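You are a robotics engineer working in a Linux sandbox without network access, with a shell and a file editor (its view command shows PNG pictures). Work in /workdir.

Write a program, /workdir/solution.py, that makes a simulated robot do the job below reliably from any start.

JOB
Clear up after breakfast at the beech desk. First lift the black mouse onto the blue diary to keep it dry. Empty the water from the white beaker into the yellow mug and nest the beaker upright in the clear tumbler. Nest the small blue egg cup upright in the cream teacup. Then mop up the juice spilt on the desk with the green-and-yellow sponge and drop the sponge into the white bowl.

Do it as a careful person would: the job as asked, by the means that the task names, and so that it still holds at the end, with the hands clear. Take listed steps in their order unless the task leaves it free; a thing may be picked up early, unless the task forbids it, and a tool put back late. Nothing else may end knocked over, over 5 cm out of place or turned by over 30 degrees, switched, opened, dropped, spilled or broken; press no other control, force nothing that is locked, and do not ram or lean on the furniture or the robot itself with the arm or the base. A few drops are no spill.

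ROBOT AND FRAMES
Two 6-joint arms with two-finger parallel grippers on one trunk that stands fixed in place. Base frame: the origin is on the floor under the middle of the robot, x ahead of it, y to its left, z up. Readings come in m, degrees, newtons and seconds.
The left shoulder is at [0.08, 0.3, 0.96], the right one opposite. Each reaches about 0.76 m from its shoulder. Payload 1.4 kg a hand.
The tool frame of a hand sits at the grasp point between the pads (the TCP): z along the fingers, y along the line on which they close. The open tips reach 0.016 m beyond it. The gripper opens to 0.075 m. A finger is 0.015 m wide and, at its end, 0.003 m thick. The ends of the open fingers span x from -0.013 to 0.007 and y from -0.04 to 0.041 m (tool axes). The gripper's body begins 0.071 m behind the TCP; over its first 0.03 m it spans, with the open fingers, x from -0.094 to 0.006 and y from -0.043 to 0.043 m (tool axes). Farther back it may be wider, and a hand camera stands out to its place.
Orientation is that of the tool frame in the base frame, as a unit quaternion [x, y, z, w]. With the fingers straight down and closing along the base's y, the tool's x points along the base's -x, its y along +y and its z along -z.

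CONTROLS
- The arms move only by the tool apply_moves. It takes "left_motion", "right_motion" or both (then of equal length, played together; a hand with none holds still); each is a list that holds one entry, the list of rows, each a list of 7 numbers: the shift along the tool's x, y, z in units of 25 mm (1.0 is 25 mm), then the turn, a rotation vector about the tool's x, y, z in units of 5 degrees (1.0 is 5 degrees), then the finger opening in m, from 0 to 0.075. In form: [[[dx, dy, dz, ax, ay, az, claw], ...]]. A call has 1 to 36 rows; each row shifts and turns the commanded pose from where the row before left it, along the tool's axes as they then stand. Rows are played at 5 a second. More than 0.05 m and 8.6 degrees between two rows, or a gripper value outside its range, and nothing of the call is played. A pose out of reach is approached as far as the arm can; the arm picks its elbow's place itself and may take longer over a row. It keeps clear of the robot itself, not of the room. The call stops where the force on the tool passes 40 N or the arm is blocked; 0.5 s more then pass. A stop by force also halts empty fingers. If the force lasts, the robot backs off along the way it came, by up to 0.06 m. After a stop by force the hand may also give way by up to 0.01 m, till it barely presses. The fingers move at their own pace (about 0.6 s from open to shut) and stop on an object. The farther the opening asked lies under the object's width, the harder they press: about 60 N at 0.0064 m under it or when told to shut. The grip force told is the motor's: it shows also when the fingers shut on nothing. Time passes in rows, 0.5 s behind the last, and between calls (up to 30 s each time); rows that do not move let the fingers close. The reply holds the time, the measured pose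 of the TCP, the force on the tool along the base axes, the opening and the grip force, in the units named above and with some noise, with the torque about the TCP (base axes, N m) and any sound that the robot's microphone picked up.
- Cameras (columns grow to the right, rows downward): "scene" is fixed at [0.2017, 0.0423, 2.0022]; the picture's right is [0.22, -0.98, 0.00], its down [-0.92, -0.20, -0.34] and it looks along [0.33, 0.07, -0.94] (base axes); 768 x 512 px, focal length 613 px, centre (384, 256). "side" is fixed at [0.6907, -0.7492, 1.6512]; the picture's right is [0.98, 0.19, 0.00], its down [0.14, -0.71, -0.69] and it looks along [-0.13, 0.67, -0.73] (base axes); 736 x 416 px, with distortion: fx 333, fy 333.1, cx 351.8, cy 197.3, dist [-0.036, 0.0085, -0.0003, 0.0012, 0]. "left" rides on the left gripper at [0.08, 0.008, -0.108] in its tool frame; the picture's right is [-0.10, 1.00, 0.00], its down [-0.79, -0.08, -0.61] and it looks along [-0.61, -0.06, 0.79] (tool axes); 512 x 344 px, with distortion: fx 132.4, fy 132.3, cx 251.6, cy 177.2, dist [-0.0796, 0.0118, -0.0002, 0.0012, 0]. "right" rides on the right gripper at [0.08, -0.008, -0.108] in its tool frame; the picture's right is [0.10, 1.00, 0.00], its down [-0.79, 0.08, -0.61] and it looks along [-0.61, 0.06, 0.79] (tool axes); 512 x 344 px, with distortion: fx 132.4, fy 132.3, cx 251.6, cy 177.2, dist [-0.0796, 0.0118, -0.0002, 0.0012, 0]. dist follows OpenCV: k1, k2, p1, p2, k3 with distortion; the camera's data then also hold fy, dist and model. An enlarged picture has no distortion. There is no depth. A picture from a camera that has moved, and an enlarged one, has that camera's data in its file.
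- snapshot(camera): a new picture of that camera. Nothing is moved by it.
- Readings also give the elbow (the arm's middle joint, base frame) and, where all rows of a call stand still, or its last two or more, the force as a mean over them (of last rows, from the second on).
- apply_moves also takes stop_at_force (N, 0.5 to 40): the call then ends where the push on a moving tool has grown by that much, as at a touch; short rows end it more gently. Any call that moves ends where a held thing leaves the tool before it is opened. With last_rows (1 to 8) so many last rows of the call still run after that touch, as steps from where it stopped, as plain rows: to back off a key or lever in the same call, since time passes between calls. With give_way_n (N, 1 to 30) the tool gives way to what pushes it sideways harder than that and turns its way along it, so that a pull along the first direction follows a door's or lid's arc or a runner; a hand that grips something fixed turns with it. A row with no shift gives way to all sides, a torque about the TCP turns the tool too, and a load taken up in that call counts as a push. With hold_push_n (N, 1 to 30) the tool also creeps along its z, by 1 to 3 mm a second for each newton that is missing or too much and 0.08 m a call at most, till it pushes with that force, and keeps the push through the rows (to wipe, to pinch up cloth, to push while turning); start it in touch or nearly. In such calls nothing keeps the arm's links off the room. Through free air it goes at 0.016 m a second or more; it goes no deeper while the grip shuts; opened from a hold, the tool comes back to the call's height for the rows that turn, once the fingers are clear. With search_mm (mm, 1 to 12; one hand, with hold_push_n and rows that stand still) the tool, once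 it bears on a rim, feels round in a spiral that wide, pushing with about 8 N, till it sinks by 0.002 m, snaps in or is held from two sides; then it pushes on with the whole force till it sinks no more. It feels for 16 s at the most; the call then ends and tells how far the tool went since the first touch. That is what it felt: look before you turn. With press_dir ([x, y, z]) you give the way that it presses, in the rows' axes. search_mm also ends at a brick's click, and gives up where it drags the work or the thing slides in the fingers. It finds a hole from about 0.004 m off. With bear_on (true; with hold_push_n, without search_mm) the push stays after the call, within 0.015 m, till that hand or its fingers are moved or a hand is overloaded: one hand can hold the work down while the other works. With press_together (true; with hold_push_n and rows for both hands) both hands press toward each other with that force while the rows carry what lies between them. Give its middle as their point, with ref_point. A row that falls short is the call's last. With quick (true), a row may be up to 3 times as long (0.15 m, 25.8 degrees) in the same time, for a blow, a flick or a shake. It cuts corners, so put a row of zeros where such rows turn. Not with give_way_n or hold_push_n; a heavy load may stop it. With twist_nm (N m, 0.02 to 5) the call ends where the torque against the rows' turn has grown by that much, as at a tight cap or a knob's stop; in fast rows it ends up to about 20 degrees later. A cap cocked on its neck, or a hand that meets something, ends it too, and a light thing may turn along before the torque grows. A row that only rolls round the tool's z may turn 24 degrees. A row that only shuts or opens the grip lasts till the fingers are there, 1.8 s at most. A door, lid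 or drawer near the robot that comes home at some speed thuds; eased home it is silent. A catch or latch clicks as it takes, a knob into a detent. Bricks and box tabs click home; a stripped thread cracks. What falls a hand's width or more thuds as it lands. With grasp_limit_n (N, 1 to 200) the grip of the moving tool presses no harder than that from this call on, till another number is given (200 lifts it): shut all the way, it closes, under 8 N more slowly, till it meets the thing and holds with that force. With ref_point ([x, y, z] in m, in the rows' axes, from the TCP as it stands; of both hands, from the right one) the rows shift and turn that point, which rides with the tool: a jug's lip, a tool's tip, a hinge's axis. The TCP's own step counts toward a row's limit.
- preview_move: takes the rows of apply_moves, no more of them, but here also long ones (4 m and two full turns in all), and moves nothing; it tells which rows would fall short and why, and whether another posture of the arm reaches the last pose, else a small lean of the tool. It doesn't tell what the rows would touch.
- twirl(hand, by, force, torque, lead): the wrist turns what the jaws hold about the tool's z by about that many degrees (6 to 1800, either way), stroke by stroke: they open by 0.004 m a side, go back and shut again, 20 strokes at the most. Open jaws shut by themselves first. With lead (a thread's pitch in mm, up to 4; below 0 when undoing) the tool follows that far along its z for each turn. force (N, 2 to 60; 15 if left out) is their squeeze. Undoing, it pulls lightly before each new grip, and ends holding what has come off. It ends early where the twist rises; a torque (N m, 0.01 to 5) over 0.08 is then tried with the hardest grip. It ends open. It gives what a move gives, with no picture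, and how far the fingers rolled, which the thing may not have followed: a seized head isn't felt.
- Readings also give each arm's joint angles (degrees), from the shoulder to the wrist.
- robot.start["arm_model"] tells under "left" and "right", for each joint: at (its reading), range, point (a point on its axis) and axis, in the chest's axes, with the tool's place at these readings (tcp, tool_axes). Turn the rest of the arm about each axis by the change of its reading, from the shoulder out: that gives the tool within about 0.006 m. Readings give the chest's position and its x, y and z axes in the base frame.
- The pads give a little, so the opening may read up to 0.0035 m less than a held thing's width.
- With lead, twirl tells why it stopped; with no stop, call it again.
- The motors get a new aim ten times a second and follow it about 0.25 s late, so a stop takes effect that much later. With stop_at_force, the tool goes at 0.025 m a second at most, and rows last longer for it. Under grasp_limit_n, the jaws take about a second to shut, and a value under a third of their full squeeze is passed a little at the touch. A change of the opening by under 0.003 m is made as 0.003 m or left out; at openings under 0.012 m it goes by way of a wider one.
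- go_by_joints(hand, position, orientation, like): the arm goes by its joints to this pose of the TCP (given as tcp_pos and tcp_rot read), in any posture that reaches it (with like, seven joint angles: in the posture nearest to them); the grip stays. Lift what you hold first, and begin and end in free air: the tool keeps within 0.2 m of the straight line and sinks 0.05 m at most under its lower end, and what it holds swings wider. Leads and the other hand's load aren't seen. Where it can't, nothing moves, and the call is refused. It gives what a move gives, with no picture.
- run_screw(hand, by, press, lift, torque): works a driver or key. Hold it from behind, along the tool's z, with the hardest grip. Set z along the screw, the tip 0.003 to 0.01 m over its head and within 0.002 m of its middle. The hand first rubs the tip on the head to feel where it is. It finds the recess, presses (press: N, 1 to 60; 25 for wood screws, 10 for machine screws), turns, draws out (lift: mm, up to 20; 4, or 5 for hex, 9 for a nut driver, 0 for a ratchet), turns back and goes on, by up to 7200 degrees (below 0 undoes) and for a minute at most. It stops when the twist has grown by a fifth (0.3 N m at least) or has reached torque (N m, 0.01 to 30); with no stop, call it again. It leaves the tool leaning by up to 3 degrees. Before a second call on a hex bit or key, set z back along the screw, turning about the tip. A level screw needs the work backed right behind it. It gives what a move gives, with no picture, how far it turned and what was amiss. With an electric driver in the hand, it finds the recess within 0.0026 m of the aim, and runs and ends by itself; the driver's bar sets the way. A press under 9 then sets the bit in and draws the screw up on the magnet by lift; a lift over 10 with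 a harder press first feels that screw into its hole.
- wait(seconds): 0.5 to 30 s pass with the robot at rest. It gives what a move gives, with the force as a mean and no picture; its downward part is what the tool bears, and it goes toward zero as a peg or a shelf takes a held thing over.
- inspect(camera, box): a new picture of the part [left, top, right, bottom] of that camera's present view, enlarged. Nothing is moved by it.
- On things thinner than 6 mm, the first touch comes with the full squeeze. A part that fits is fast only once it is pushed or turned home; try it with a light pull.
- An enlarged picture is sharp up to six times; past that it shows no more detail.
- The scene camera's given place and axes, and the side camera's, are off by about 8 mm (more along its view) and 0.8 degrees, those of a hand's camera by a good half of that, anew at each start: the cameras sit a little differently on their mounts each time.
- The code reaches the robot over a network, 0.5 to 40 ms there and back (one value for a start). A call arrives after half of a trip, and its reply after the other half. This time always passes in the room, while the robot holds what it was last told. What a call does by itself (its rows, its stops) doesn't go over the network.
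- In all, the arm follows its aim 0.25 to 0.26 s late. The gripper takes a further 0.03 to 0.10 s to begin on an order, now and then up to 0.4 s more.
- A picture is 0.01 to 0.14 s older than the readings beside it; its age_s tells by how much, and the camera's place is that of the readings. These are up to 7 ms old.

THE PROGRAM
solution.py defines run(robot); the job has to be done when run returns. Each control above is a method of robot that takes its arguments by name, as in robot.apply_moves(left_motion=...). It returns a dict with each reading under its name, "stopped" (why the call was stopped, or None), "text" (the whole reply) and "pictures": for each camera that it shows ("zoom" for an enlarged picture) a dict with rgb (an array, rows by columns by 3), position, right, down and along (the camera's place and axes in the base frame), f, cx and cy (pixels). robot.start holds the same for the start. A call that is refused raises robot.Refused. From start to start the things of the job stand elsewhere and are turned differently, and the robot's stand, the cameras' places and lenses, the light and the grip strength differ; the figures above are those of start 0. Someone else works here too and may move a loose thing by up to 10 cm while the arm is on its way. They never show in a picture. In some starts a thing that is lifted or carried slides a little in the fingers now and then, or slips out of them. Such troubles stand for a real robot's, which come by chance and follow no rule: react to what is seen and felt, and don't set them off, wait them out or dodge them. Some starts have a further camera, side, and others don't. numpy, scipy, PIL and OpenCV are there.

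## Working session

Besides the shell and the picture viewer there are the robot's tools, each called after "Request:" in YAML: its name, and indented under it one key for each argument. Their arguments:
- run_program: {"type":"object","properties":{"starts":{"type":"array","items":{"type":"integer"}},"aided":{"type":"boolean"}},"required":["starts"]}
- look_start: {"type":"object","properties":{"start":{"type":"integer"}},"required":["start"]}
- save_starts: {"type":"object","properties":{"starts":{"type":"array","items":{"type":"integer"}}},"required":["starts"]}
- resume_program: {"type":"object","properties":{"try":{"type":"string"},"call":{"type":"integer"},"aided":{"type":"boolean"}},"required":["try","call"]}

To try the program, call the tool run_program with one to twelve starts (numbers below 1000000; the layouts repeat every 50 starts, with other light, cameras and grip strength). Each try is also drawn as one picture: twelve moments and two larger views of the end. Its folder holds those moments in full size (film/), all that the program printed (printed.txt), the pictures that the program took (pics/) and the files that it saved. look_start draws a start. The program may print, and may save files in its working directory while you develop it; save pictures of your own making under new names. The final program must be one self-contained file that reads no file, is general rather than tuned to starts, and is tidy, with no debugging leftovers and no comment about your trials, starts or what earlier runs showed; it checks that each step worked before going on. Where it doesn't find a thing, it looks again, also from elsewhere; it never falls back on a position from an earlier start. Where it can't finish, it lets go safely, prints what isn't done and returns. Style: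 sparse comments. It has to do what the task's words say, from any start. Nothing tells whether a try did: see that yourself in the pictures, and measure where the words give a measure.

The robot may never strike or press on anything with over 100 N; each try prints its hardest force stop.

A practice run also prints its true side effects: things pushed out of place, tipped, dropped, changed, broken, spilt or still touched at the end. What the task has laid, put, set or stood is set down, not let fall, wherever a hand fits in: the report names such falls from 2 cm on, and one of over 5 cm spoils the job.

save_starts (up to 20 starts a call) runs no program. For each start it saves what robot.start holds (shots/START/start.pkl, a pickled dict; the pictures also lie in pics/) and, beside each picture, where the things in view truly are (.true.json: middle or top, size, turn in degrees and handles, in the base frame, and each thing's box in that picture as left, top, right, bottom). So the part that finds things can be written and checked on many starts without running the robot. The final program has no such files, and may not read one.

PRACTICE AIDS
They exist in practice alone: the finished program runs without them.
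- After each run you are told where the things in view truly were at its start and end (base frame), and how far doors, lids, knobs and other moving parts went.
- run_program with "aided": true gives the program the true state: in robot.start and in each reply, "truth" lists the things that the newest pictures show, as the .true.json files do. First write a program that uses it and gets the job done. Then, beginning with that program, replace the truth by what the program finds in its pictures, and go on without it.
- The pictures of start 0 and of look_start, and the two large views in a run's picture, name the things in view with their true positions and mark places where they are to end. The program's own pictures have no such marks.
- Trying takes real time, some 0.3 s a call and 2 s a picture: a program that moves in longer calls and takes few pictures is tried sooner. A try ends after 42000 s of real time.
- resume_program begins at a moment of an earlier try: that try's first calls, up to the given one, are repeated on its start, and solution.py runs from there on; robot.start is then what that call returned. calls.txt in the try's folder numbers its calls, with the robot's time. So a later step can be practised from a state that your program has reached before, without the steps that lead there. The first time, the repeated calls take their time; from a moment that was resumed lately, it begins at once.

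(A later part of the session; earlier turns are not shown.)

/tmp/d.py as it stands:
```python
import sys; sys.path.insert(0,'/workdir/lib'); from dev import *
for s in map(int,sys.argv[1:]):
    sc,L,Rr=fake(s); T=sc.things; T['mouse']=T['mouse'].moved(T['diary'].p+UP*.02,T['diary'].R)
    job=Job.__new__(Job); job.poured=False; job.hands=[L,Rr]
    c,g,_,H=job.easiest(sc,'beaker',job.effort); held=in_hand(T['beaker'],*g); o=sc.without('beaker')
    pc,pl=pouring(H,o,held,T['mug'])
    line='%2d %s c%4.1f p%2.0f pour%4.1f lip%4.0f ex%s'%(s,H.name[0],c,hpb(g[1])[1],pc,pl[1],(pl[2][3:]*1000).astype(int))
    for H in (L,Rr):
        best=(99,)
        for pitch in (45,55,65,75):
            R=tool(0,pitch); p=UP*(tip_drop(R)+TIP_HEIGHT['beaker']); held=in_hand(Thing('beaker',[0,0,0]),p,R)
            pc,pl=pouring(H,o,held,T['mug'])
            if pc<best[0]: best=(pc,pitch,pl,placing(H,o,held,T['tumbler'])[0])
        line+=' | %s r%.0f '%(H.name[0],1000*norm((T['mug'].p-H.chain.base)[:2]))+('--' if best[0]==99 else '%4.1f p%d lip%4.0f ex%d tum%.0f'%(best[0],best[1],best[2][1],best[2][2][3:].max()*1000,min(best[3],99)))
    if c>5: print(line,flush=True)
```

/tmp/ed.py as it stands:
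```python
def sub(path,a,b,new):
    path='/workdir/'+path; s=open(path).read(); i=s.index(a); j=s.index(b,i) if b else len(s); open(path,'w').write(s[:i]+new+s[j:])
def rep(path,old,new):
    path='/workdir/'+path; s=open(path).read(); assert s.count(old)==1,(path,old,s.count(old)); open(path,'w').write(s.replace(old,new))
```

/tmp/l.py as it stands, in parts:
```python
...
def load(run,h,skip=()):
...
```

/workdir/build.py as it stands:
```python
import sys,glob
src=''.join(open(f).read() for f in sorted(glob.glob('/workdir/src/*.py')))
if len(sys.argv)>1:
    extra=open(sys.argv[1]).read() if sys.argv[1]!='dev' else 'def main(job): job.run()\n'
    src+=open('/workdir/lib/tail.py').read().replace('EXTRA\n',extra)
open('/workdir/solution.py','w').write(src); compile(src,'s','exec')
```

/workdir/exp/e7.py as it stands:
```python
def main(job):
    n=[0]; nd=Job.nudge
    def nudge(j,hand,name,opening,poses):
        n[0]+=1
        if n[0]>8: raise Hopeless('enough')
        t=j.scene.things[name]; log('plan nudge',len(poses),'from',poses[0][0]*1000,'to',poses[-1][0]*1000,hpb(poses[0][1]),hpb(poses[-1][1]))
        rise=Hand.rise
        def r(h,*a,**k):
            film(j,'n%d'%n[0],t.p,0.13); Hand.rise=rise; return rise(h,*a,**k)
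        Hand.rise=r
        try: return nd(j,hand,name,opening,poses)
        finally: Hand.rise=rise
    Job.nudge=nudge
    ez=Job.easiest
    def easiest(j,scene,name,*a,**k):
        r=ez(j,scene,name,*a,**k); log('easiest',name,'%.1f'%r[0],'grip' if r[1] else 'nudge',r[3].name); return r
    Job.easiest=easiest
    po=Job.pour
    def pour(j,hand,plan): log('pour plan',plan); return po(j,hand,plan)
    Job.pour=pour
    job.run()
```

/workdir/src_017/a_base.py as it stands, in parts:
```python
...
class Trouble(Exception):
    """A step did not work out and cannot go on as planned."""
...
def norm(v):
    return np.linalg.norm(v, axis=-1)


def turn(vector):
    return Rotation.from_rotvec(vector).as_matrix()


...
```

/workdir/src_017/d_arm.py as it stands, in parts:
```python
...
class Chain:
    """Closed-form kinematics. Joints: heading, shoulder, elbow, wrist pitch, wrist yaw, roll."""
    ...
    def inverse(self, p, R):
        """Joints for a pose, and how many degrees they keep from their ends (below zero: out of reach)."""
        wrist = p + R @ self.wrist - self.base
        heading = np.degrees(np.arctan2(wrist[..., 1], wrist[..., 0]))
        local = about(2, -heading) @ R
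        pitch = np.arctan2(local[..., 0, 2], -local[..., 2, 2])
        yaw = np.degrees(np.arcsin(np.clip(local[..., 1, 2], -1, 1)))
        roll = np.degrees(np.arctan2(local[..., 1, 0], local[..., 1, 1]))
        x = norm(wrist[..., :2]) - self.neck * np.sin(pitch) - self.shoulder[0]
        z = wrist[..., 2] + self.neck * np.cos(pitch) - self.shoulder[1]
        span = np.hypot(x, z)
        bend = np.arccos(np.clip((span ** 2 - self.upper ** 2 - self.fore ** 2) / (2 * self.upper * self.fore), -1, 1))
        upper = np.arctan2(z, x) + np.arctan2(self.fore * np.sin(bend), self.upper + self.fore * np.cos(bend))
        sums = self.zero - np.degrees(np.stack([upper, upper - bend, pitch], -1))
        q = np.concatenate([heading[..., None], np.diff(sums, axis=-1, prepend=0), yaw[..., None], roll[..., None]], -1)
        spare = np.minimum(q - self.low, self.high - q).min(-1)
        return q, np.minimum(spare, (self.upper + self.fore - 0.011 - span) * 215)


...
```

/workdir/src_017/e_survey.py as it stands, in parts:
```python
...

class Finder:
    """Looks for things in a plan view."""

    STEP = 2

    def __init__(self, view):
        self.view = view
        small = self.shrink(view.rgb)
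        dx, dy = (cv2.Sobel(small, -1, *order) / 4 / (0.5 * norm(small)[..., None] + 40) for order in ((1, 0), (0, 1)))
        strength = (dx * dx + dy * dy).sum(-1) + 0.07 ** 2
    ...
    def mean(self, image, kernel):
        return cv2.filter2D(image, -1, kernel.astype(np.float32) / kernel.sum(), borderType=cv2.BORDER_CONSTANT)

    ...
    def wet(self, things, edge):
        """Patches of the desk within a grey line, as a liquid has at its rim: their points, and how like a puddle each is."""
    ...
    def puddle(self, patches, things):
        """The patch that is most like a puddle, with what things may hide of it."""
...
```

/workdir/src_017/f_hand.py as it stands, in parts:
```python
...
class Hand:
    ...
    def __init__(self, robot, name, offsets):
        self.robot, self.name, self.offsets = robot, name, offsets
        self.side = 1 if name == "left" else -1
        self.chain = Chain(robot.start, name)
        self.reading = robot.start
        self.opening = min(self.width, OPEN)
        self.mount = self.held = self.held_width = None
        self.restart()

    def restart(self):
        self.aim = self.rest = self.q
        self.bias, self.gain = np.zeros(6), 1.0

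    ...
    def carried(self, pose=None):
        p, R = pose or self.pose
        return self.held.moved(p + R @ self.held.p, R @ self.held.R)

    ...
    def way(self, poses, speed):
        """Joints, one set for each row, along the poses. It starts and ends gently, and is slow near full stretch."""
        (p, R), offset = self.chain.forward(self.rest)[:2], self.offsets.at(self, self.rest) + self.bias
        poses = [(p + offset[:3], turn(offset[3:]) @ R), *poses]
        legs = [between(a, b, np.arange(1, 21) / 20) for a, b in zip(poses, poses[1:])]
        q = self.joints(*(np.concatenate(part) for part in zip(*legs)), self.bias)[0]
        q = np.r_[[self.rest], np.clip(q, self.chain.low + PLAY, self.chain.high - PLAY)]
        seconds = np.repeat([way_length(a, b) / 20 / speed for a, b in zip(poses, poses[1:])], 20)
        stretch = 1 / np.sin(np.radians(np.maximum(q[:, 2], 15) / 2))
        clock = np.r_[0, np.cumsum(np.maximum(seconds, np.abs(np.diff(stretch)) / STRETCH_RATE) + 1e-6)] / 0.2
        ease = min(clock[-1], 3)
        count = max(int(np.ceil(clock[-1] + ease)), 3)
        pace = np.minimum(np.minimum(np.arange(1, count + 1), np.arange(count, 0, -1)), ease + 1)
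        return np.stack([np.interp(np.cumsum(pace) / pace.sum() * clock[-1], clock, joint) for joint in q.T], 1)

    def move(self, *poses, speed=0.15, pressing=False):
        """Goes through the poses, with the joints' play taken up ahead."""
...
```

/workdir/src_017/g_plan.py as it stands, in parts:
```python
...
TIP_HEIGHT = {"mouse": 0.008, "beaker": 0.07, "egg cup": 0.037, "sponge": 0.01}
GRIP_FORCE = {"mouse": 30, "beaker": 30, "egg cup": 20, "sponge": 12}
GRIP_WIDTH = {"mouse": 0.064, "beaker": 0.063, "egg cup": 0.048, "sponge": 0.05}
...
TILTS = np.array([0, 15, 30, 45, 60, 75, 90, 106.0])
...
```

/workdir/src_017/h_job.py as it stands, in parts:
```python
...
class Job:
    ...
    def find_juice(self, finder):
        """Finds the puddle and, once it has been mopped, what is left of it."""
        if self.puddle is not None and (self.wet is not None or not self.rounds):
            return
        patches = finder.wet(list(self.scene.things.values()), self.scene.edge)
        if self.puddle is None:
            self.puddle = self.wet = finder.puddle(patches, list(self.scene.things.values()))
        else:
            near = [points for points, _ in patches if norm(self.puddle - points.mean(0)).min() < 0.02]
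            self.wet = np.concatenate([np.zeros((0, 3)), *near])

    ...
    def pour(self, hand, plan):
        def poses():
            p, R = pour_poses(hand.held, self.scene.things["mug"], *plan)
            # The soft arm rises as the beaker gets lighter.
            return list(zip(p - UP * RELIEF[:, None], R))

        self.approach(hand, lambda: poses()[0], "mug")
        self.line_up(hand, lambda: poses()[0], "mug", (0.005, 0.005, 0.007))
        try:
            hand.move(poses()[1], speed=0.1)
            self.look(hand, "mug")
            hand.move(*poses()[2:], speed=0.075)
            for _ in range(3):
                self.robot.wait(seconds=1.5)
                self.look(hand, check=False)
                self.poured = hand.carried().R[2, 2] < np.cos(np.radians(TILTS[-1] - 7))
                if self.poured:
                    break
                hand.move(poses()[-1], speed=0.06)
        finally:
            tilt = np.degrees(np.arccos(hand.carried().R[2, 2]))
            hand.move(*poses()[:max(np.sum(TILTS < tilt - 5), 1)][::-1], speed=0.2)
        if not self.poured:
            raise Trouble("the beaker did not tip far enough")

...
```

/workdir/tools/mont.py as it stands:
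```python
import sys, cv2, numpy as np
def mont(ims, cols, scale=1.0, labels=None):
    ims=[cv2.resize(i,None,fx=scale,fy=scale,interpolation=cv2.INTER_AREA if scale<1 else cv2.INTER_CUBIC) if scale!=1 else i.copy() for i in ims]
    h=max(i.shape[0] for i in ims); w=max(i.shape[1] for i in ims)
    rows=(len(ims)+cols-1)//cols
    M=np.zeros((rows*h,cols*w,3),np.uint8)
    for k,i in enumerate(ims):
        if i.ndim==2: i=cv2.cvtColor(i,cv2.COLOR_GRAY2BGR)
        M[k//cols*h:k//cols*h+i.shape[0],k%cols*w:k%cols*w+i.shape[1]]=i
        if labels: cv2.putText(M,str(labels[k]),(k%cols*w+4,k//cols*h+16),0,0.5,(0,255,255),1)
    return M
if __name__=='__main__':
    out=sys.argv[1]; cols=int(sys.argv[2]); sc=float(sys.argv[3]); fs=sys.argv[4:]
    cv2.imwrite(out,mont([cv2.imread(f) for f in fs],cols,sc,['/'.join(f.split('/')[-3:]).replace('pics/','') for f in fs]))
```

```bash
cd /workdir; export OMP_NUM_THREADS=1; cat exp/e9.py; awk '$1>215 && $1<300' runs/019_start7/log.txt | cut -c1-220 | head -70; python3 - <<'E'
import pickle,numpy as np
np.set_printoptions(precision=1,suppress=True,linewidth=200)
m,st=pickle.load(open('/workdir/runs/019_start7/moves.pkl','rb'))
for n,k,r in m:
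    if 'time' in r and 200<r['time']<300:
        rows=len(k.get('left_motion',[[]])[0])
        print(n,rows,'%.1f'%r['time'],np.array(r['left_joint angles']),np.array(r['left_tcp_pos'])*1000,r['stopped'],r['text'][:100].replace('\n',' | '))
E
```

```text
def main(job):
    job.survey(); hand=None; res=[]
    for n in range(12):
        deep,force=n%2,(30,30,55,55)[n%4]
        try:
            if hand is None:
                job.survey(); job.need('beaker')
                for h in job.hands:
                    if h.mount is None: job.get_ready(h); job.park(h)
                cost,grip,_,hand=job.easiest(job.scene,'beaker',job.effort); p,R=grip
                aim=job.following('beaker',p,R); hand.opening=OPEN; job.approach(hand,lambda:aim(HOVER),'beaker'); job.line_up(hand,lambda:aim(0.032),'beaker')
            rel=p-job.scene.things['beaker'].p if n==0 or fresh else rel
            fresh=False; fw=level(hpb(R)[0])
            job.line_up(hand,lambda:(job.scene.things['beaker'].p+rel+fw*0.007*deep,R),'beaker',(0.004,0.003,0.004))
            hand.grip(0,grasp_limit_n=force); home=hand.pose; b=job.scene.things.pop('beaker')
            hand.held,hand.held_width=in_hand(b,*hand.pose),hand.width; log('cycle',n,deep,force,-(hand.held.R.T@hand.held.p)*1000)
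            res.append('%s%d'%('SD'[deep],force))
            hand.rise(0.03,0.06); hand.move((home[0]+UP*0.1,R),speed=0.09); job.look(hand,check=False)
            hand.move((home[0]+UP*0.02,R),speed=0.09); hand.move((home[0]-UP*0.003,R),speed=0.05,pressing=True)
            job.scene.things['beaker']=b; hand.held=None; hand.grip(OPEN); hand.move(home,speed=0.05); job.doubts=['beaker']*2; job.look(hand,'beaker',check=False)
        except Trouble as t:
            res.append('SLIP' if 'left the tool' in str(t) else '(%s)'%str(t)[:25])
            if hand and 'left the tool' in str(t): hand.held=None
            job.recover(); hand=None; fresh=True
    print(' '.join(res))
 222.1   move l 1 [648.8  24.7 896.8] [-11.1  55.    0. ] err [-0.7  1.6 -2.5] 0.4 F [ 3.4 -2.3  0.2]
 223.6   move l 1 [648.8  24.7 873.8] [-11.1  55.    0. ] err [ 1.7 -0.8  4.3] 0.3 F [-5.1  2.4  1.4]
 225.7   grip l 75.0 -> 74.8 F 0.1
 226.8   move l 1 [648.8  24.7 876.8] [-11.   55.5  -0.1] err [ 4.7 -2.4  6.3] 1.4 F [ 5.6 -2.7 -0.7]
 226.8 look038 l d[ 0.4  1.3 -0.7] r[-0.   0.4  0.1] f[0. 0.] 
 228.2   move l 1 [641.3  26.4 873.5] [-11.1  55.    0. ] err [3.3 1.3 5.9] 1.1 F [-6.9  4.  -1.4]
 228.2 look039 l d[ 0.   0.1 -0. ] r[-0.  0.  0.] f[0. 0.] 
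 229.4   move l 1 [641.3  26.4 873.5] [-11.1  55.    0. ] err [-0.2  0.3  2.9] 0.1 F [-5.4  2.9 -1.5]
 229.4 look040 l d[ 0.  0. -0.] r[-0.  0.  0.] f[0. 0.] 
 231.9   grip l 0.0 -> 61.9 F 28.4
 231.9 cycle 8 0 30 [-3.3  1.4 89.5]
 233.6   move l 1 [643.6  26.9 909.5] [-11.1  55.6  -0.1] err [-1.6  2.2 -8.2] 1.9 F [ 7.5 -4.3 -3. ]
 237.8   move l 1 [643.6  26.9 979.5] [-11.1  55.    0. ] err [-0.9 -1.6 -3. ] 0.4 F [-6.7  3.7 -2.9]
 237.8 look041 l d[-1.   1.8  0.2] r[ 0.1 -0.5  0.1] held[-15.5   0.7  85.2][-1.4 -1.6 -1.6] w61.9 bea:0.58/59 bea:0.97/53 mug:1.00/22 egg:0.40/51 mou:0.86/21
 241.9   move l 1 [643.6  26.9 899.5] [-11.1  55.    0. ] err [-1.3  1.1  2.3] 0.3 F [0.7 0.9 0.2]
 243.5   move l 1 [643.6  26.9 876.5] [-11.1  55.    0. ] err [0.5 1.2 3.6] 0.4 F [-0.6  1.5  0.7]
 245.6   grip l 75.0 -> 75.0 F 0.1
 246.7   move l 1 [643.6  26.9 879.5] [-11.1  55.6  -0.1] err [ 4.8 -1.7  7.8] 1.7 F [11.7 -5.8 -1.3]
 246.7 look042 l d[ 0.7 -1.2 -0.2] r[-0.1  0.4 -0.1] f[0. 0.] 
 247.9   move l 1 [648.2  25.  873.5] [-11.1  55.    0. ] err [2.2 0.2 7.4] 1.0 F [-14.6   6.1   0.5]
 247.9 look043 l d[ 0.  -0.1 -0. ] r[-0.  0. -0.] f[0. 0.] 
 249.1   move l 1 [648.2  25.  873.5] [-11.1  55.    0. ] err [ 0.9 -0.4  4.1] 0.6 F [ 0.8 -0.2  1.3]
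 249.1 look044 l d[ 0. -0. -0.] r[-0.  0. -0.] f[0. 0.] 
 250.2   move l 1 [648.2  25.  873.5] [-11.1  55.    0. ] err [ 0.2 -1.7  3.5] 0.6 F [-5.9  3.4  0.9]
 250.2 look045 l d[ 0. -0. -0.] r[-0.  0. -0.] f[0. 0.] 
 252.8   grip l 0.0 -> 61.9 F 27.9
 252.8 cycle 9 1 30 [ 2.4 -0.4 87.5]
 254.6   move l 1 [648.9  24.1 907.5] [-11.1  55.5  -0.3] err [ -6.3   2.3 -17.4] 2.5 F [12.8 -5.9 -2.2]
 267.0   move l 1 [648.9  24.1 977.5] [-11.1  55.    0. ] err [ 0.2 -2.   2.6] 0.7 F [-2.3  1.3 -0.1]
 267.0 look046 l d[ 2.4 -0.7  2. ] r[-0.  -0.2  0.2] held[-11.1  -0.3  83.3][ 0.4 -1.8 -0.4] w61.9 bea:0.61/63 bea:1.00/54 egg:0.37/55 mou:0.88/16
 277.3 !! Trouble the left hand was stopped: out of reach
 277.3   move l 1 [648.9  24.1 897.5] [-11.1  55.    0. ] err [-1.8  0.3 43.3] 4.1 F [ 23.3 -11.6  10.4]
 281.1 !! Trouble the left hand was stopped: out of reach
 281.1   move l 3 [310. 320. 970.] [-0.  51.2  1.4] err [ 334.2 -295.1  -30.6] 11.3 F [18.6 -9.9  5. ]
 281.1 survey047 [] wet 835 missing ['beaker'] dia(520,-400,4) bow(588,571) tea(495,-144) mug(564,88) tum(548,233) egg(642,-188) mou(636,-272,0) spo(655,255,91)
 286.3 !! Trouble the left hand was stopped: out of reach
 286.3   move l 3 [310. 320. 970.] [-0.  50.4  1.5] err [ 327.2 -292.   -13. ] 11.3 F [18.5 -9.   4.1]
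 286.3 survey048 [] wet 835 missing ['beaker'] dia(520,-400,4) bow(588,571) tea(495,-144) mug(564,88) tum(548,233) egg(642,-188) mou(636,-272,0) spo(655,255,91)
 286.3 {'apply_moves': [118, 1960], 'snapshots': [3, 41], 'inspects': [18, 22], 'inspectl': [43, 56], 'inspectr': [2, 4]}
apply_moves 36 204.8 [25.1 66.   0.  18.8 44.4 99.  11.9] [663.5  36.5 965. ] None time: 204.8 | left_tcp_pos: [0.6635, 0.0365, 0.965] | left_tcp_rot: [0.069, 0.898, -0.069, 0.429] | left_c
apply_moves 21 209.5 [25.  66.5  0.  17.3 45.6 99.  11.9] [662.6  37.5 965.9] None time: 209.5 | left_tcp_pos: [0.6626, 0.0375, 0.9659] | left_tcp_rot: [0.069, 0.899, -0.068, 0.427] | left_
apply_moves 36 217.6 [25.  63.   0.  26.7 39.8 99.  12. ] [662.9  37.2 954.7] None time: 217.6 | left_tcp_pos: [0.6629, 0.0372, 0.9547] | left_tcp_rot: [0.07, 0.9, -0.067, 0.425] | left_con
apply_moves 20 222.1 [25.  59.   0.  50.2 20.6 98.9 12.3] [659.6  38.9 885.2] None time: 222.1 | left_tcp_pos: [0.6596, 0.0389, 0.8852] | left_tcp_rot: [0.067, 0.901, -0.068, 0.423] | left_
apply_moves 5 223.6 [25.1 60.2  0.  51.9 17.2 99.  11.9] [662.1  36.6 868.9] None time: 223.6 | left_tcp_pos: [0.6621, 0.0366, 0.8689] | left_tcp_rot: [0.07, 0.899, -0.068, 0.427] | left_c
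apply_moves 2 224.5 [25.  60.1  0.  52.6 15.8 99.  11.8] [664.5  36.9 869.6] None time: 224.5 | left_tcp_pos: [0.6645, 0.0369, 0.8696] | left_tcp_rot: [0.069, 0.896, -0.07, 0.433] | left_c
apply_moves 2 225.7 [25.  60.2  0.  52.5 15.8 99.1 12. ] [664.6  36.6 869.5] None time: 225.7 | left_tcp_pos: [0.6646, 0.0366, 0.8695] | left_tcp_rot: [0.068, 0.896, -0.07, 0.433] | left_c
apply_moves 3 226.8 [25.2 59.8  0.  52.7 15.3 99.3 12. ] [665.3  34.9 873.7] None time: 226.8 | left_tcp_pos: [0.6653, 0.0349, 0.8737] | left_tcp_rot: [0.067, 0.893, -0.071, 0.44] | left_c
apply_moves 4 228.2 [25.3 57.1  0.  58.2 12.8 99.7 12.3] [656.   38.9 870.8] None time: 228.2 | left_tcp_pos: [0.656, 0.0389, 0.8708] | left_tcp_rot: [0.065, 0.895, -0.068, 0.437] | left_c
apply_moves 3 229.4 [25.5 57.1  0.  58.2 13.8 99.4 12.2] [652.3  37.9 868. ] None time: 229.4 | left_tcp_pos: [0.6523, 0.0379, 0.868] | left_tcp_rot: [0.069, 0.898, -0.068, 0.429] | left_c
apply_moves 2 230.4 [25.3 57.2  0.  57.8 13.6 99.5 12.2] [654.9  38.6 870.5] None time: 230.4 | left_tcp_pos: [0.6549, 0.0386, 0.8705] | left_tcp_rot: [0.067, 0.897, -0.068, 0.433] | left_
apply_moves 2 231.9 [25.4 57.1  0.  57.9 13.5 99.5 12.2] [654.8  38.1 871. ] None time: 231.9 | left_tcp_pos: [0.6548, 0.0381, 0.871] | left_tcp_rot: [0.068, 0.896, -0.069, 0.433] | left_c
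apply_moves 6 233.6 [25.2 56.9  0.  52.  21.4 99.  12. ] [653.   40.3 893. ] None time: 233.6 | left_tcp_pos: [0.653, 0.0403, 0.893] | left_tcp_rot: [0.071, 0.903, -0.065, 0.419] | left_co
apply_moves 18 237.8 [25.5 59.4  0.  30.8 39.4 99.2 12.1] [654.1  36.4 968.1] None time: 237.8 | left_tcp_pos: [0.6541, 0.0364, 0.9681] | left_tcp_rot: [0.071, 0.899, -0.068, 0.426] | left_
apply_moves 17 241.9 [25.3 57.   0.  52.3 20.4 99.  12.2] [654.4  37.4 893.2] None time: 241.9 | left_tcp_pos: [0.6544, 0.0374, 0.8932] | left_tcp_rot: [0.07, 0.901, -0.068, 0.424] | left_c
apply_moves 5 243.5 [25.2 58.1  0.  55.5 15.5 99.  12.2] [656.2  37.5 871.4] None time: 243.5 | left_tcp_pos: [0.6562, 0.0375, 0.8714] | left_tcp_rot: [0.069, 0.899, -0.07, 0.428] | left_c
apply_moves 2 244.5 [25.4 58.1  0.  55.7 15.2 99.  12.2] [655.9  35.3 871.4] None time: 244.5 | left_tcp_pos: [0.6559, 0.0353, 0.8714] | left_tcp_rot: [0.07, 0.898, -0.071, 0.429] | left_c
apply_moves 2 245.6 [25.4 58.1  0.  55.2 14.9 99.2 12.2] [658.7  35.3 875.8] None time: 245.6 | left_tcp_pos: [0.6587, 0.0353, 0.8758] | left_tcp_rot: [0.068, 0.895, -0.072, 0.436] | left_
apply_moves 3 246.7 [25.3 57.7  0.  55.9 13.7 99.2 12.2] [660.8  34.6 878.4] None time: 246.7 | left_tcp_pos: [0.6608, 0.0346, 0.8784] | left_tcp_rot: [0.067, 0.891, -0.074, 0.442] | left_
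apply_moves 3 247.9 [25.3 59.3  0.  53.6 15.4 99.4 12.1] [662.   35.9 872.2] None time: 247.9 | left_tcp_pos: [0.662, 0.0359, 0.8722] | left_tcp_rot: [0.067, 0.895, -0.069, 0.435] | left_c
apply_moves 3 249.1 [25.3 59.4  0.  54.1 15.1 99.2 12.1] [660.6  35.4 869. ] None time: 249.1 | left_tcp_pos: [0.6606, 0.0354, 0.869] | left_tcp_rot: [0.07, 0.896, -0.07, 0.432] | left_con
apply_moves 3 250.2 [25.4 59.4  0.  54.  15.2 99.2 12.1] [659.9  34.1 868.4] None time: 250.2 | left_tcp_pos: [0.6599, 0.0341, 0.8684] | left_tcp_rot: [0.07, 0.897, -0.07, 0.432] | left_co
apply_moves 2 251.2 [25.2 59.4  0.  53.9 15.4 99.2 12.3] [660.7  35.9 869.3] None time: 251.2 | left_tcp_pos: [0.6607, 0.0359, 0.8693] | left_tcp_rot: [0.067, 0.897, -0.07, 0.432] | left_c
apply_moves 2 252.8 [25.3 59.4  0.  53.9 15.4 99.2 12.3] [660.3  34.9 868.9] None time: 252.8 | left_tcp_pos: [0.6603, 0.0349, 0.8689] | left_tcp_rot: [0.068, 0.897, -0.071, 0.432] | left_
apply_moves 6 254.6 [25.3 58.9  0.  50.3 22.1 98.9 12.6] [653.7  37.3 881.9] None time: 254.6 | left_tcp_pos: [0.6537, 0.0373, 0.8819] | left_tcp_rot: [0.069, 0.906, -0.067, 0.412] | left_
apply_moves 36 262.3 [25.5 66.6  0.  16.8 45.6 99.1 12. ] [661.3  32.6 968.1] None time: 262.3 | left_tcp_pos: [0.6613, 0.0326, 0.9681] | left_tcp_rot: [0.071, 0.898, -0.069, 0.429] | left_
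apply_moves 21 267.0 [25.5 67.1  0.  15.2 46.6 99.1 11.9] [660.9  32.7 971.5] None time: 267.0 | left_tcp_pos: [0.6609, 0.0327, 0.9715] | left_tcp_rot: [0.073, 0.897, -0.071, 0.431] | left_
apply_moves 36 275.1 [25.5 71.9  0.   8.7 51.  99.5 11.9] [657.6  35.2 950.7] None time: 275.1 | left_tcp_pos: [0.6576, 0.0352, 0.9507] | left_tcp_rot: [0.074, 0.906, -0.06, 0.411] | left_c
apply_moves 21 277.3 [25.5 74.2  0.   7.5 51.9 99.5 11.9] [655.9  36.  930.8] None time: 277.3 | left_tcp_pos: [0.6559, 0.036, 0.9308] | left_tcp_rot: [0.076, 0.913, -0.054, 0.397] | left_c
apply_moves 36 281.1 [25.6 74.3  0.   7.1 52.9 99.4 11.9] [652.9  36.5 929.5] None time: 281.1 | left_tcp_pos: [0.6529, 0.0365, 0.9295] | left_tcp_rot: [0.078, 0.916, -0.053, 0.391] | left_
apply_moves 36 286.3 [25.6 72.2  0.   6.9 55.5 99.4 11.9] [645.9  39.6 947.3] None time: 286.3 | left_tcp_pos: [0.6459, 0.0396, 0.9473] | left_tcp_rot: [0.078, 0.917, -0.052, 0.389] | left_
```

```bash
cd /workdir; export OMP_NUM_THREADS=1; python3 - <<'E'
import sys; sys.path.insert(0,'/workdir/lib')
from dev import *
import pickle
np.set_printoptions(precision=1,suppress=True,linewidth=200)
m,st=pickle.load(open('/workdir/runs/019_start7/moves.pkl','rb'))
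c=Chain(st,'left'); print(c.low,c.high,c.zero,c.upper,c.fore,c.neck, st['arm_model']['left']['range'])
# commanded pose by integrating rows
p=np.array(st['left_tcp_pos']); R=Rotation.from_quat(st['left_tcp_rot']).as_matrix()
for n,k,r in m:
    if 'left_motion' in k:
        el=[]
        for row in k['left_motion'][0]:
            p=p+R@np.array(row[:3])*.025; R=R@turn(np.radians(np.array(row[3:6])*5)); el.append(c.inverse(p,R)[0][2])
        if r['time']>195 and r['time']<290: print('%.1f'%r['time'],len(el),'cmd',p*1000,'elbow min %.1f last %.1f'%(min(el),el[-1]),'read',np.array(r['left_tcp_pos'])*1000,r['left_joint angles'][3], [l for l in r['text'].split('\n') if not l.startswith(('left_','right_','time','chest'))])
        if 'out of reach' in r['text'] or r['stopped']: p=np.array(r['left_tcp_pos']); R=Rotation.from_quat(r['left_tcp_rot']).as_matrix()
E
```

```text
[ -80.  -45.    2.  -88.  -88. -118.] [ 80. 118. 175.  88.  88. 118.] [ 90.  103.8 180. ] 0.2639925372933113 0.2521839406172511 0.07403855327065727 [[-148.0, 173.0], [-88.0, 118.0], [0.0, 0.0], [2.0, 175.0], [-88.0, 88.0], [2.0, 178.0], [-118.0, 118.0]]
195.2 2 cmd [660.3  34.7 866. ] elbow min 54.3 last 54.3 read [660.1  35.6 868.4] 54.5 ["left joints allow a turn about the tool's z of: [130.0, -100.0]"]
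197.1 6 cmd [660.8  31.9 908.1] elbow min 49.8 last 49.8 read [653.8  36.2 880.1] 50.2 ["left joints allow a turn about the tool's z of: [130.0, -100.0]"]
204.8 36 cmd [667.1  35.5 973.1] elbow min 19.9 last 19.9 read [663.5  36.5 965. ] 18.8 ["left joints allow a turn about the tool's z of: [0.0, -100.0]"]
209.5 21 cmd [667.   35.6 976.1] elbow min 13.9 last 14.2 read [662.6  37.5 965.9] 17.3 ["left joints allow a turn about the tool's z of: [0.0, -100.0]"]
217.6 36 cmd [667.   35.6 978.9] elbow min 13.9 last 27.8 read [662.9  37.2 954.7] 26.7 ["left joints allow a turn about the tool's z of: [130.0, -100.0]"]
222.1 20 cmd [665.4  36.8 892.5] elbow min 28.5 last 50.1 read [659.6  38.9 885.2] 50.2 ["left joints allow a turn about the tool's z of: [130.0, -100.0]"]
223.6 5 cmd [664.2  34.  870.3] elbow min 50.5 last 53.5 read [662.1  36.6 868.9] 51.9 ["left joints allow a turn about the tool's z of: [130.0, -100.0]"]
224.5 2 cmd [666.2  34.5 880.2] elbow min 53.1 last 53.1 read [664.5  36.9 869.6] 52.6 ["left joints allow a turn about the tool's z of: [130.0, -100.0]"]
225.7 2 cmd [666.2  34.5 880.2] elbow min 53.1 last 53.1 read [664.6  36.6 869.5] 52.5 ["left joints allow a turn about the tool's z of: [130.0, -100.0]"]
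226.8 3 cmd [665.7  32.1 889.4] elbow min 53.7 last 54.2 read [665.3  34.9 873.7] 52.7 ["left joints allow a turn about the tool's z of: [130.0, -100.0]"]
228.2 4 cmd [654.9  33.8 883. ] elbow min 54.9 last 59.1 read [656.   38.9 870.8] 58.2 ["left joints allow a turn about the tool's z of: [130.0, -100.0]"]
229.4 3 cmd [650.1  33.4 868.3] elbow min 59.1 last 59.1 read [652.3  37.9 868. ] 58.2 ["left joints allow a turn about the tool's z of: [130.0, -100.0]"]
230.4 2 cmd [654.2  35.3 876.1] elbow min 58.7 last 58.7 read [654.9  38.6 870.5] 57.8 ["left joints allow a turn about the tool's z of: [130.0, -100.0]"]
231.9 2 cmd [654.2  35.3 876.1] elbow min 58.7 last 58.7 read [654.8  38.1 871. ] 57.9 ["left joints allow a turn about the tool's z of: [130.0, -100.0]"]
233.6 6 cmd [658.4  37.2 919.8] elbow min 53.4 last 53.4 read [653.   40.3 893. ] 52.0 ["left joints allow a turn about the tool's z of: [130.0, -100.0]"]
237.8 18 cmd [657.5  32.4 978.6] elbow min 31.5 last 31.5 read [654.1  36.4 968.1] 30.8 ["left joints allow a turn about the tool's z of: [130.0, -100.0]"]
241.9 17 cmd [658.5  33.5 895.5] elbow min 32.1 last 53.2 read [654.4  37.4 893.2] 52.3 ["left joints allow a turn about the tool's z of: [130.0, -100.0]"]
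243.5 5 cmd [659.3  34.8 871.6] elbow min 53.6 last 56.5 read [656.2  37.5 871.4] 55.5 ["left joints allow a turn about the tool's z of: [130.0, -100.0]"]
244.5 2 cmd [660.   32.6 881.5] elbow min 56.1 last 56.1 read [655.9  35.3 871.4] 55.7 ["left joints allow a turn about the tool's z of: [130.0, -100.0]"]
245.6 2 cmd [660.   32.6 881.5] elbow min 56.1 last 56.1 read [658.7  35.3 875.8] 55.2 ["left joints allow a turn about the tool's z of: [130.0, -100.0]"]
246.7 3 cmd [660.4  32.4 890.5] elbow min 56.7 last 57.3 read [660.8  34.6 878.4] 55.9 ["left joints allow a turn about the tool's z of: [130.0, -100.0]"]
247.9 3 cmd [660.9  37.  866.4] elbow min 54.5 last 54.5 read [662.   35.9 872.2] 53.6 ["left joints allow a turn about the tool's z of: [130.0, -100.0]"]
249.1 3 cmd [657.6  34.9 861. ] elbow min 54.6 last 54.9 read [660.6  35.4 869. ] 54.1 ["left joints allow a turn about the tool's z of: [130.0, -100.0]"]
250.2 3 cmd [657.9  32.8 862.4] elbow min 54.4 last 54.4 read [659.9  34.1 868.4] 54.0 ["left joints allow a turn about the tool's z of: [130.0, -100.0]"]
251.2 2 cmd [659.   33.7 868.4] elbow min 54.6 last 54.8 read [660.7  35.9 869.3] 53.9 ["left joints allow a turn about the tool's z of: [130.0, -100.0]"]
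252.8 2 cmd [659.   33.7 868.4] elbow min 54.8 last 54.8 read [660.3  34.9 868.9] 53.9 ["left joints allow a turn about the tool's z of: [130.0, -100.0]"]
254.6 6 cmd [661.   33.6 911. ] elbow min 50.1 last 50.1 read [653.7  37.3 881.9] 50.3 ["left joints allow a turn about the tool's z of: [130.0, -100.0]"]
262.3 36 cmd [664.3  29.4 973.7] elbow min 19.8 last 19.8 read [661.3  32.6 968.1] 16.8 ["left joints allow a turn about the tool's z of: [0.0, -10.0]"]
267.0 21 cmd [663.8  29.7 977.8] elbow min 13.9 last 14.2 read [660.9  32.7 971.5] 15.2 ["left joints allow a turn about the tool's z of: [0.0, -100.0]"]
275.1 36 cmd [663.8  30.  981. ] elbow min 13.9 last 27.7 read [657.6  35.2 950.7] 8.7 ["left joints allow a turn about the tool's z of: [130.0, -100.0]"]
277.3 21 cmd [661.7  32.9 891.4] elbow min 28.3 last 51.5 read [655.9  36.  930.8] 7.5 ['left hand out of reach, approached as far as the arm can: row 8 (row 8: joint 3 at its end (1 is at the shoulder); short by 0.003 m and 0.0 degrees)', "left joints allow a turn about the tool's z of: [50.0, 0.0]"]
281.1 36 cmd [602.1  70.4 986.3] elbow min 21.6 last 59.3 read [652.9  36.5 929.5] 7.1 ['left hand out of reach, approached as far as the arm can: row 16 (row 16: joint 3 at its end (1 is at the shoulder); short by 0.003 m and 0.0 degrees)', "left joints allow a turn about the tool's z of: [40.0, 0.0]"]
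286.3 36 cmd [597.9  72.  986.4] elbow min 21.7 last 59.6 read [645.9  39.6 947.3] 6.9 ['left hand out of reach, approached as far as the arm can: row 22 (row 22: joint 3 at its end (1 is at the shoulder); short by 0.004 m and 0.0 degrees)', "left joints allow a turn about the tool's z of: [40.0, 0.0]"]
```

```bash
cd /workdir; export OMP_NUM_THREADS=1; python3 - <<'E'
import sys; sys.path.insert(0,'/workdir/lib')
from dev import *
import pickle,glob
np.set_printoptions(precision=1,suppress=True,linewidth=200)
for f in sorted(glob.glob('/workdir/runs/017_*/moves.pkl')):
    m,st=pickle.load(open(f,'rb')); out=[]
    for h in('left','right'):
        c=Chain(st,h); d=[]; el=[]
        for n,k,r in m:
            if h+'_joint angles' not in r: continue
            q=np.array(r[h+'_joint angles'])[[0,1,3,4,5,6]]; 
            qi=c.inverse(np.array(r[h+'_tcp_pos']),Rotation.from_quat(r[h+'_tcp_rot']).as_matrix())[0]
            sp=lambda e:516*np.cos(np.radians(e-13.8)/2)
            d.append(sp(qi[2])-sp(q[2])); el.append(q[2])
        out.append('%s dspan %.1f..%.1f min elbow %.1f'%(h,min(d),max(d),min(el)))
    print(f.split('/')[3],out)
E
grep -h "left the tool" runs/01[789]*/log.txt | head
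```

```text
017_start1 ['left dspan -0.6..0.7 min elbow 42.6', 'right dspan -0.4..0.5 min elbow 51.6']
017_start10 ['left dspan -0.3..0.6 min elbow 38.1', 'right dspan -0.3..0.6 min elbow 46.7']
017_start17 ['left dspan -0.5..0.7 min elbow 42.9', 'right dspan -0.6..0.5 min elbow 51.9']
017_start2 ['left dspan -0.8..0.4 min elbow 55.2', 'right dspan -0.7..0.3 min elbow 38.9']
017_start23 ['left dspan -0.2..0.8 min elbow 33.0', 'right dspan -0.3..0.6 min elbow 41.9']
017_start39 ['left dspan -0.7..0.5 min elbow 47.1', 'right dspan -0.5..0.4 min elbow 49.3']
017_start4 ['left dspan -0.5..0.6 min elbow 41.4', 'right dspan -0.4..0.7 min elbow 49.3']
017_start7 ['left dspan -0.6..0.6 min elbow 48.8', 'right dspan -0.5..0.4 min elbow 53.9']
  97.5 !! Trouble the left hand was stopped: stopped in row 7 (left hand): the held thing left the tool; the commanded pose is now the measured one
 142.3 !! Trouble the left hand was stopped: stopped in row 4 (left hand): the held thing left the tool; the commanded pose is now the measured one
  44.0 !! Trouble the right hand was stopped: stopped in row 6 (right hand): the held thing left the tool; the commanded pose is now the measured one
  65.6 !! Trouble the right hand was stopped: stopped in row 5 (right hand): the held thing left the tool; the commanded pose is now the measured one
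 126.4 !! Trouble the left hand was stopped: stopped in row 8 (left hand): the held thing left the tool; the commanded pose is now the measured one
```

```bash
cd /workdir; export OMP_NUM_THREADS=1; python3 - <<'E'
import sys; sys.path.insert(0,'/workdir/lib')
from ed import *
rep('src/d_arm.py','''        bend = np.arccos(np.clip((span ** 2 - self.upper ** 2 - self.fore ** 2) / (2 * self.upper * self.fore), -1, 1))
''','''        bend = np.arccos(np.clip((span ** 2 - self.upper ** 2 - self.fore ** 2) / (2 * self.upper * self.fore), -1, 1))
        # A straight elbow may fold the wrong way.
        bend = np.maximum(bend, np.radians(15))
''')
rep('src/f_hand.py','''                self.restart()
                raise Trouble("the %s hand was stopped''','''                self.restart()
                if "left the tool" in (self.reading["stopped"] or ""):
                    self.held = None
                raise Trouble("the %s hand was stopped''')
rep('src/f_hand.py','np.maximum(q[:, 2], 15) / 2','q[:, 2] / 2')
rep('src/h_job.py','hand.move(*poses()[2:], speed=0.075)','hand.move(*poses()[2:], speed=0.04)')
rep('src/g_plan.py','"beaker": 30,','"beaker": 45,')
rep('src/h_job.py','''        if self.puddle is not None and (self.wet is not None or not self.rounds):
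            return
        patches = finder.wet(list(self.scene.things.values()), self.scene.edge)
        if self.puddle is None:
            self.puddle = self.wet = finder.puddle(patches, list(self.scene.things.values()))
        else:
''','''        if self.rounds and self.wet is not None:
            return
        things = list(self.scene.things.values())
        patches = finder.wet(things, self.scene.edge)
        if not self.rounds:
            seen = finder.puddle(patches, things)
            if self.puddle is None or (seen is not None and len(seen) > len(self.puddle) and overlap(seen, self.puddle)):
                self.puddle = self.wet = seen
        else:
''')
rep('src/h_job.py','if norm(self.puddle - points.mean(0)).min() < 0.02]','if overlap(points, self.puddle)]')
rep('src/e_survey.py','''class Finder:
''','''def overlap(patch, other):
    return norm(other - patch.mean(0)).min() < 0.02


class Finder:
''')
E
grep -n "hand.held\|hand.carried" src/h_job.py | sed -n 1,60p
```

```text
58:        held = [hand.held.name for hand in self.hands if hand.held]
92:            if hand.held is None:
118:        best = 0.45, hand.held
122:            fit(seen, [hand.held], {}, spread, np.zeros(3), start=search(seen, [hand.held], spread, np.zeros(3)))
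123:            share, size = agreement(seen, [hand.held]).get(hand.held.name, (0, 0))
126:                best = share, hand.held.moved(view.p + back @ (hand.held.p - seen.p), back @ hand.held.R)
129:        hand.held = best[1]
134:        if hand.held:
137:            for piece in hand.held.pieces():
195:        if hand.held:
207:        if hand.held is None:
209:        return 0.09 if hand.held.name == "beaker" and not self.poured else 0.15
310:        hand.held, hand.held_width = in_hand(self.scene.things.pop(name), *hand.pose), hand.width
311:        hand.held.p[1] -= (hand.held.p - hand.held.R[:, 2] * (hand.held.p @ hand.held.R[:, 2]))[1]
318:        cost, over, _, _ = placing(hand, self.scene, hand.held, host)
323:        cost, over, there, short = placing(hand, self.scene, hand.held, host, hand.pose[1])
326:        seat = self.following(host.name, *hand.carried_at(there))
329:            return hand_pose(hand.held, *seat(lift))
337:        thing, hand.held = hand.carried(), None
345:        spot = parking_spot(hand, self.scene, hand.held, toward * [1, 1, 0] + UP * DESK, avoid)
347:            raise Trouble("there is no room to put the %s down" % hand.held.name)
352:            p, R = pour_poses(hand.held, self.scene.things["mug"], *plan)
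365:                self.poured = hand.carried().R[2, 2] < np.cos(np.radians(TILTS[-1] - 7))
370:            tilt = np.degrees(np.arccos(hand.carried().R[2, 2]))
377:            return hand_pose(hand.held, place + UP * height, R)
414:        hand = next((hand for hand in self.hands if hand.held), None) or self.take(name, self.effort)
415:        if hand.held.name != name:
418:            cost, plan = pouring(hand, self.scene, hand.held, self.need("mug"))
426:        if placing(hand, self.scene, hand.held, host)[0] > NO / 2:
433:            if hand.held and hand.width < 0.55 * hand.held_width:
434:                hand.held = None
436:                if hand.held is None and hand.width < 0.07:
440:                hand.opening = hand.opening if hand.held else OPEN
450:                if not any(hand.held for hand in self.hands):
468:                    if hand.held:
```

```bash
cd /workdir; export OMP_NUM_THREADS=1; python3 - <<'E'
import sys; sys.path.insert(0,'/workdir/lib')
from ed import *
rep('src/h_job.py','''            tilt = np.degrees(np.arccos(hand.carried().R[2, 2]))
            hand.move(*poses()[:max(np.sum(TILTS < tilt - 5), 1)][::-1], speed=0.2)
''','''            if hand.held:
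                tilt = np.degrees(np.arccos(hand.carried().R[2, 2]))
                hand.move(*poses()[:max(np.sum(TILTS < tilt - 5), 1)][::-1], speed=0.2)
''')
E
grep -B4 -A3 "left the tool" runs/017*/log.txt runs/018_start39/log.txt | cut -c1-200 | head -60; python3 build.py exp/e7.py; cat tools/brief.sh
```

```text
runs/017_start10/log.txt-  94.7   move l 1 [707.   42.3 903.1] [-35.4  65.2  -0.1] err [ -5.3   4.2 -24.3] 3.2 F [ 0.6 -0.9 -4.2]
runs/017_start10/log.txt-  94.7 look021 l d[-1.4 -1.2 -1.3] r[ 0.2 -0.2 -0.3] held[-8.4 -0.3 83.9][-0.   1.5 -0. ] w62.9 bea:0.59/66 bea:0.60/67 mug:0.32/57 tea:0.57/31
runs/017_start10/log.txt-  94.7 == set_aside left 
runs/017_start10/log.txt-  94.7 == put left spot
runs/017_start10/log.txt:  97.5 !! Trouble the left hand was stopped: stopped in row 7 (left hand): the held thing left the tool; the commanded pose is now the measured one
runs/017_start10/log.txt-  97.5   move l 2 [570.9 -27.4 990. ] [-30.   66.6  -0.1] err [134.5  71.6 -25.1] 5.8 F [-5.4  0.8 -1.1]
runs/017_start10/log.txt- 100.1   grip l 75.0 -> 74.9 F 0.1
runs/017_start10/log.txt- 104.7   move l 3 [300. 300. 960.] [-0. 15.  0.] err [-1.1 -0.4  1.6] 0.6 F [-0.4 -1.7 -1. ]
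--
runs/017_start23/log.txt- 139.1   move l 1 [605.9 163.7 900.6] [13.9 74.8  0.3] err [ -3.    1.6 -12.4] 2.3 F [ 0.9 -0.9 -3.9]
runs/017_start23/log.txt- 139.1 look033 l d[-0.5 -0.1 -1.7] r[-0.3 -0.4 -0.1] held[-6.7 -0.8 80.7][-0.1 -0.   0.6] w62.7 bea:0.83/65 bea:0.83/66 mug:0.91/68 spo:0.58/33 bow:0.21/46
runs/017_start23/log.txt- 139.1 pour plan (np.float64(60.0), np.float64(60.0), array([0., 0., 0., 0., 0., 0., 0., 0.]))
runs/017_start23/log.txt- 139.1 == pour left 
runs/017_start23/log.txt: 142.3 !! Trouble the left hand was stopped: stopped in row 4 (left hand): the held thing left the tool; the commanded pose is now the measured one
runs/017_start23/log.txt- 142.3   move l 2 [621.5 -45.3 990. ] [ 0.  74.8 -0.3] err [-15.3 207.8 -49.7] 13.5 F [ 2.4 -1.9  0.7]
runs/017_start23/log.txt- 144.6   grip l 75.0 -> 74.9 F 0.1
runs/017_start23/log.txt- 147.5   move l 3 [300. 300. 960.] [-0. 15.  0.] err [-0.2  0.3  2.4] 0.7 F [ 2.5 -1.7  1.8]
--
runs/018_start39/log.txt-  40.5   move r 1 [633.4  36.  905.5] [30.4 60.3  0.4] err [ -7.8  -1.7 -21. ] 3.2 F [-4.3 -2.7 -4.4]
runs/018_start39/log.txt-  40.5 look009 r d[ 0.6 -1.2 -2.8] r[-0.   0.  -0.2] held[-7.4 -0.5 84.1][-0.1 -0.4  0.2] w63.1 bea:0.73/61 bea:0.75/60 mug:0.78/53 spo:0.44/23 bow:0.22/49
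runs/018_start39/log.txt-  40.5 pour plan (np.float64(100.0), np.float64(67.5), array([0., 0., 0., 0., 0., 0., 0., 0.]))
runs/018_start39/log.txt-  40.5 == pour right 
runs/018_start39/log.txt:  44.0 !! Trouble the right hand was stopped: stopped in row 6 (right hand): the held thing left the tool; the commanded pose is now the measured one
runs/018_start39/log.txt-  44.0   move r 2 [ 657.4 -202.7 1010. ] [32.5 59.9  0.2] err [-43.7 227.9 -50.8] 2.3 F [-1.5 -1.4  0. ]
runs/018_start39/log.txt-  46.2   grip r 75.0 -> 75.0 F 0.1
runs/018_start39/log.txt-  50.0   move r 3 [ 300. -300.  960.] [-0. 15.  0.] err [-0.8 -0.6 -0.6] 0.3 F [2.7 1.3 0.5]
--
runs/018_start39/log.txt-  59.6 look012 r d[-1.1  1.8 -0.7] r[-0.   0.2  0.3] f[-1.6 -2.1] bea:0.80/80 mug:0.75/54 spo:0.55/29 bow:0.78/39
runs/018_start39/log.txt-  61.4   move r 1 [613.3  36.5 872.6] [24.3 60.   0. ] err [-1.4 -0.4  0.4] 0.3 F [-1.1 -0.2  1.9]
runs/018_start39/log.txt-  61.4 look013 r d[-1.3  0.1  0.1] r[ 0.   0.1 -0.5] f[-1.   0.2] bea:0.87/62 mug:0.88/54 spo:0.58/28 bow:0.60/39
runs/018_start39/log.txt-  63.8   grip r 0.0 -> 63.4 F 28.1
runs/018_start39/log.txt:  65.6 !! Trouble the right hand was stopped: stopped in row 5 (right hand): the held thing left the tool; the commanded pose is now the measured one
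runs/018_start39/log.txt-  65.6   move r 1 [610.2  37.2 902.4] [23.7 59.8  0. ] err [-4.  -0.5 -6.8] 0.9 F [ 0.4 -0.2 -2.6]
runs/018_start39/log.txt-  74.8 !! Trouble the beaker has slipped out
runs/018_start39/log.txt-  74.8   move r 3 [ 350. -320.  970.] [-0.  58.9 -0.1] err [ 2.5 -0.5 -2. ] 0.5 F [-0.4  1.3  1.4]
for r in "$@"; do echo "--- $r"; awk '/==|!!|SOUND|Error|Traceback/{sub(/^ +/,""); printf "%s; ", substr($0,1,70)} /grip . 0.0/{printf "w%s; ",$6} / survey/{match($0,/wet [A-Za-z0-9]+ missing \[[^]]*\]/); s=substr($0,RSTART,RLENGTH); sub(/ missing \[\]/,"",s); printf "[%s %s]\n",$2,s}' $r/log.txt | sed 's/== //g; s/survey/s/'; done
```

```bash
cd /workdir; export OMP_NUM_THREADS=1; python3 - <<'E'
import pickle,numpy as np
np.set_printoptions(precision=1,suppress=True,linewidth=200)
for f,ts in (('017_start10',[97.5]),('017_start23',[142.3]),('018_start39',[44,65.6])):
    m,st=pickle.load(open('runs/%s/moves.pkl'%f,'rb')); P=pickle.load(open('runs/%s/pics.pkl'%f,'rb'))
    for t in ts:
        print(f,t)
        for T,n,k,pic,tr in P:
            if t-12<T<t+12 and tr:
                for x in tr:
                    if 'beaker' in str(x.get('name')): print('   ',T,k['camera'],{a:(np.array(b)*1000 if isinstance(b,list) and a!='box' else b) for a,b in x.items() if a in('centre','top','middle','tilt','up')})
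        for n,k,r in m:
            if t-9<r['time']<t+1:
                h='left' if 'left_motion' in k else 'right'
                print('  ',r['time'],len(k[h+'_motion'][0]),np.array(r[h+'_tcp_pos'])*1000,r[h+'_width'],r[h+'_gripper_force'],r[h+'_contact_force'],k.get('grasp_limit_n'))
E
```

```text
017_start10 97.5Traceback (most recent call last):
  File "<stdin>", line 12, in <module>
KeyError: 'time'
```

```bash
cd /workdir; export OMP_NUM_THREADS=1; python3 - <<'E'
import pickle,numpy as np
np.set_printoptions(precision=1,suppress=True,linewidth=200)
for f,ts in (('017_start10',[97.5]),('017_start23',[142.3]),('018_start39',[44,65.6])):
    m,st=pickle.load(open('runs/%s/moves.pkl'%f,'rb')); P=pickle.load(open('runs/%s/pics.pkl'%f,'rb'))
    for t in ts:
        print(f,t); last=None
        for T,n,k,pic,tr in P:
            if t-12<T<t+12 and tr:
                for x in (tr if isinstance(tr,list) else tr.get('things',[])):
                    if 'beaker' in str(x.get('name',x)) and T!=last: last=T; print('   ',T,k['camera'],{a:(np.array(b)*1000 if isinstance(b,list) else b) for a,b in x.items() if a not in('box','name','size')})
        for n,k,r in m:
            if t-9<r.get('time',0)<t+1 and n=='apply_moves':
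                h='left' if 'left_motion' in k else 'right'
                print('  ',r['time'],len(k[h+'_motion'][0]),np.array(r[h+'_tcp_pos'])*1000,r[h+'_width'],r[h+'_gripper_force'],r[h+'_contact_force'],k.get('grasp_limit_n'))
E
```

```text
017_start10 97.5
   88.6 4 [696.8  44.4 920.1] 0.075 0.1 [-3.5, 1.6, 2.4] None
   90.3 5 [696.5  44.  890.1] 0.075 0.0 [4.6, -1.9, 1.4] None
   91.5 2 [697.1  45.5 890.5] 0.075 0.0 [-0.7, 0.6, 0.2] None
   93.0 2 [697.2  45.8 890.3] 0.0629 26.7 [-3.3, 1.7, 0.5] 30
   94.7 6 [692.   49.9 895.7] 0.0629 26.9 [0.6, -0.9, -4.2] None
   97.5 35 [695.8  49.3 983. ] 0.033 0.1 [-5.4, 0.8, -1.1] None
017_start23 142.3
   134.9 5 [599.4 146.4 865.8] 0.0749 0.1 [1.0, 1.3, 1.8] None
   136.1 2 [600.5 148.  866.7] 0.0749 0.0 [-1.1, -0.1, 0.3] None
   137.4 2 [600.4 147.5 866.7] 0.0627 27.8 [-2.3, 0.8, 0.0] 30
   139.1 6 [597.4 149.1 884.5] 0.0627 27.7 [0.9, -0.9, -3.9] None
   142.3 22 [601.2 146.3 938.5] 0.0106 0.0 [2.4, -1.9, 0.7] None
   143.2 2 [601.2 146.3 938.4] 0.0 24.2 [1.5, -0.5, 0.0] None
018_start39 44
   36.4 5 [638.2  49.8 879.1] 0.075 0.1 [-10.8, -6.6, 1.4] None
   37.5 2 [638.4  50.5 880.1] 0.075 0.0 [-4.3, -2.1, -0.3] None
   38.8 2 [638.7  50.1 880.3] 0.0631 28.6 [-0.4, -1.9, -0.7] 30
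   40.5 6 [631.1  48.5 889.1] 0.0631 28.5 [-4.3, -2.7, -4.4] None
   44.0 23 [618.2  40.3 966.4] 0.0154 0.1 [-1.5, -1.4, 0.0] None
   44.9 2 [618.2  40.3 966.5] 0.0 43.1 [-0.9, -0.6, -0.8] None
018_start39 65.6
   58.1 17 [622.8  57.9 937.9] 0.075 0.0 [-6.9, -5.2, -0.4] None
   59.6 4 [621.6  52.1 911.8] 0.075 0.1 [4.5, 3.9, 1.5] None
   61.4 5 [619.4  49.4 879.3] 0.075 0.2 [-1.1, -0.2, 1.9] None
   62.5 2 [619.   50.6 878.5] 0.075 0.0 [-5.1, -2.9, 0.9] None
   63.8 2 [619.   50.4 878.6] 0.0634 28.1 [-2.6, -2.1, 0.1] 30
   65.6 5 [614.9  49.9 901.7] 0.0499 0.1 [0.4, -0.2, -2.6] None
```

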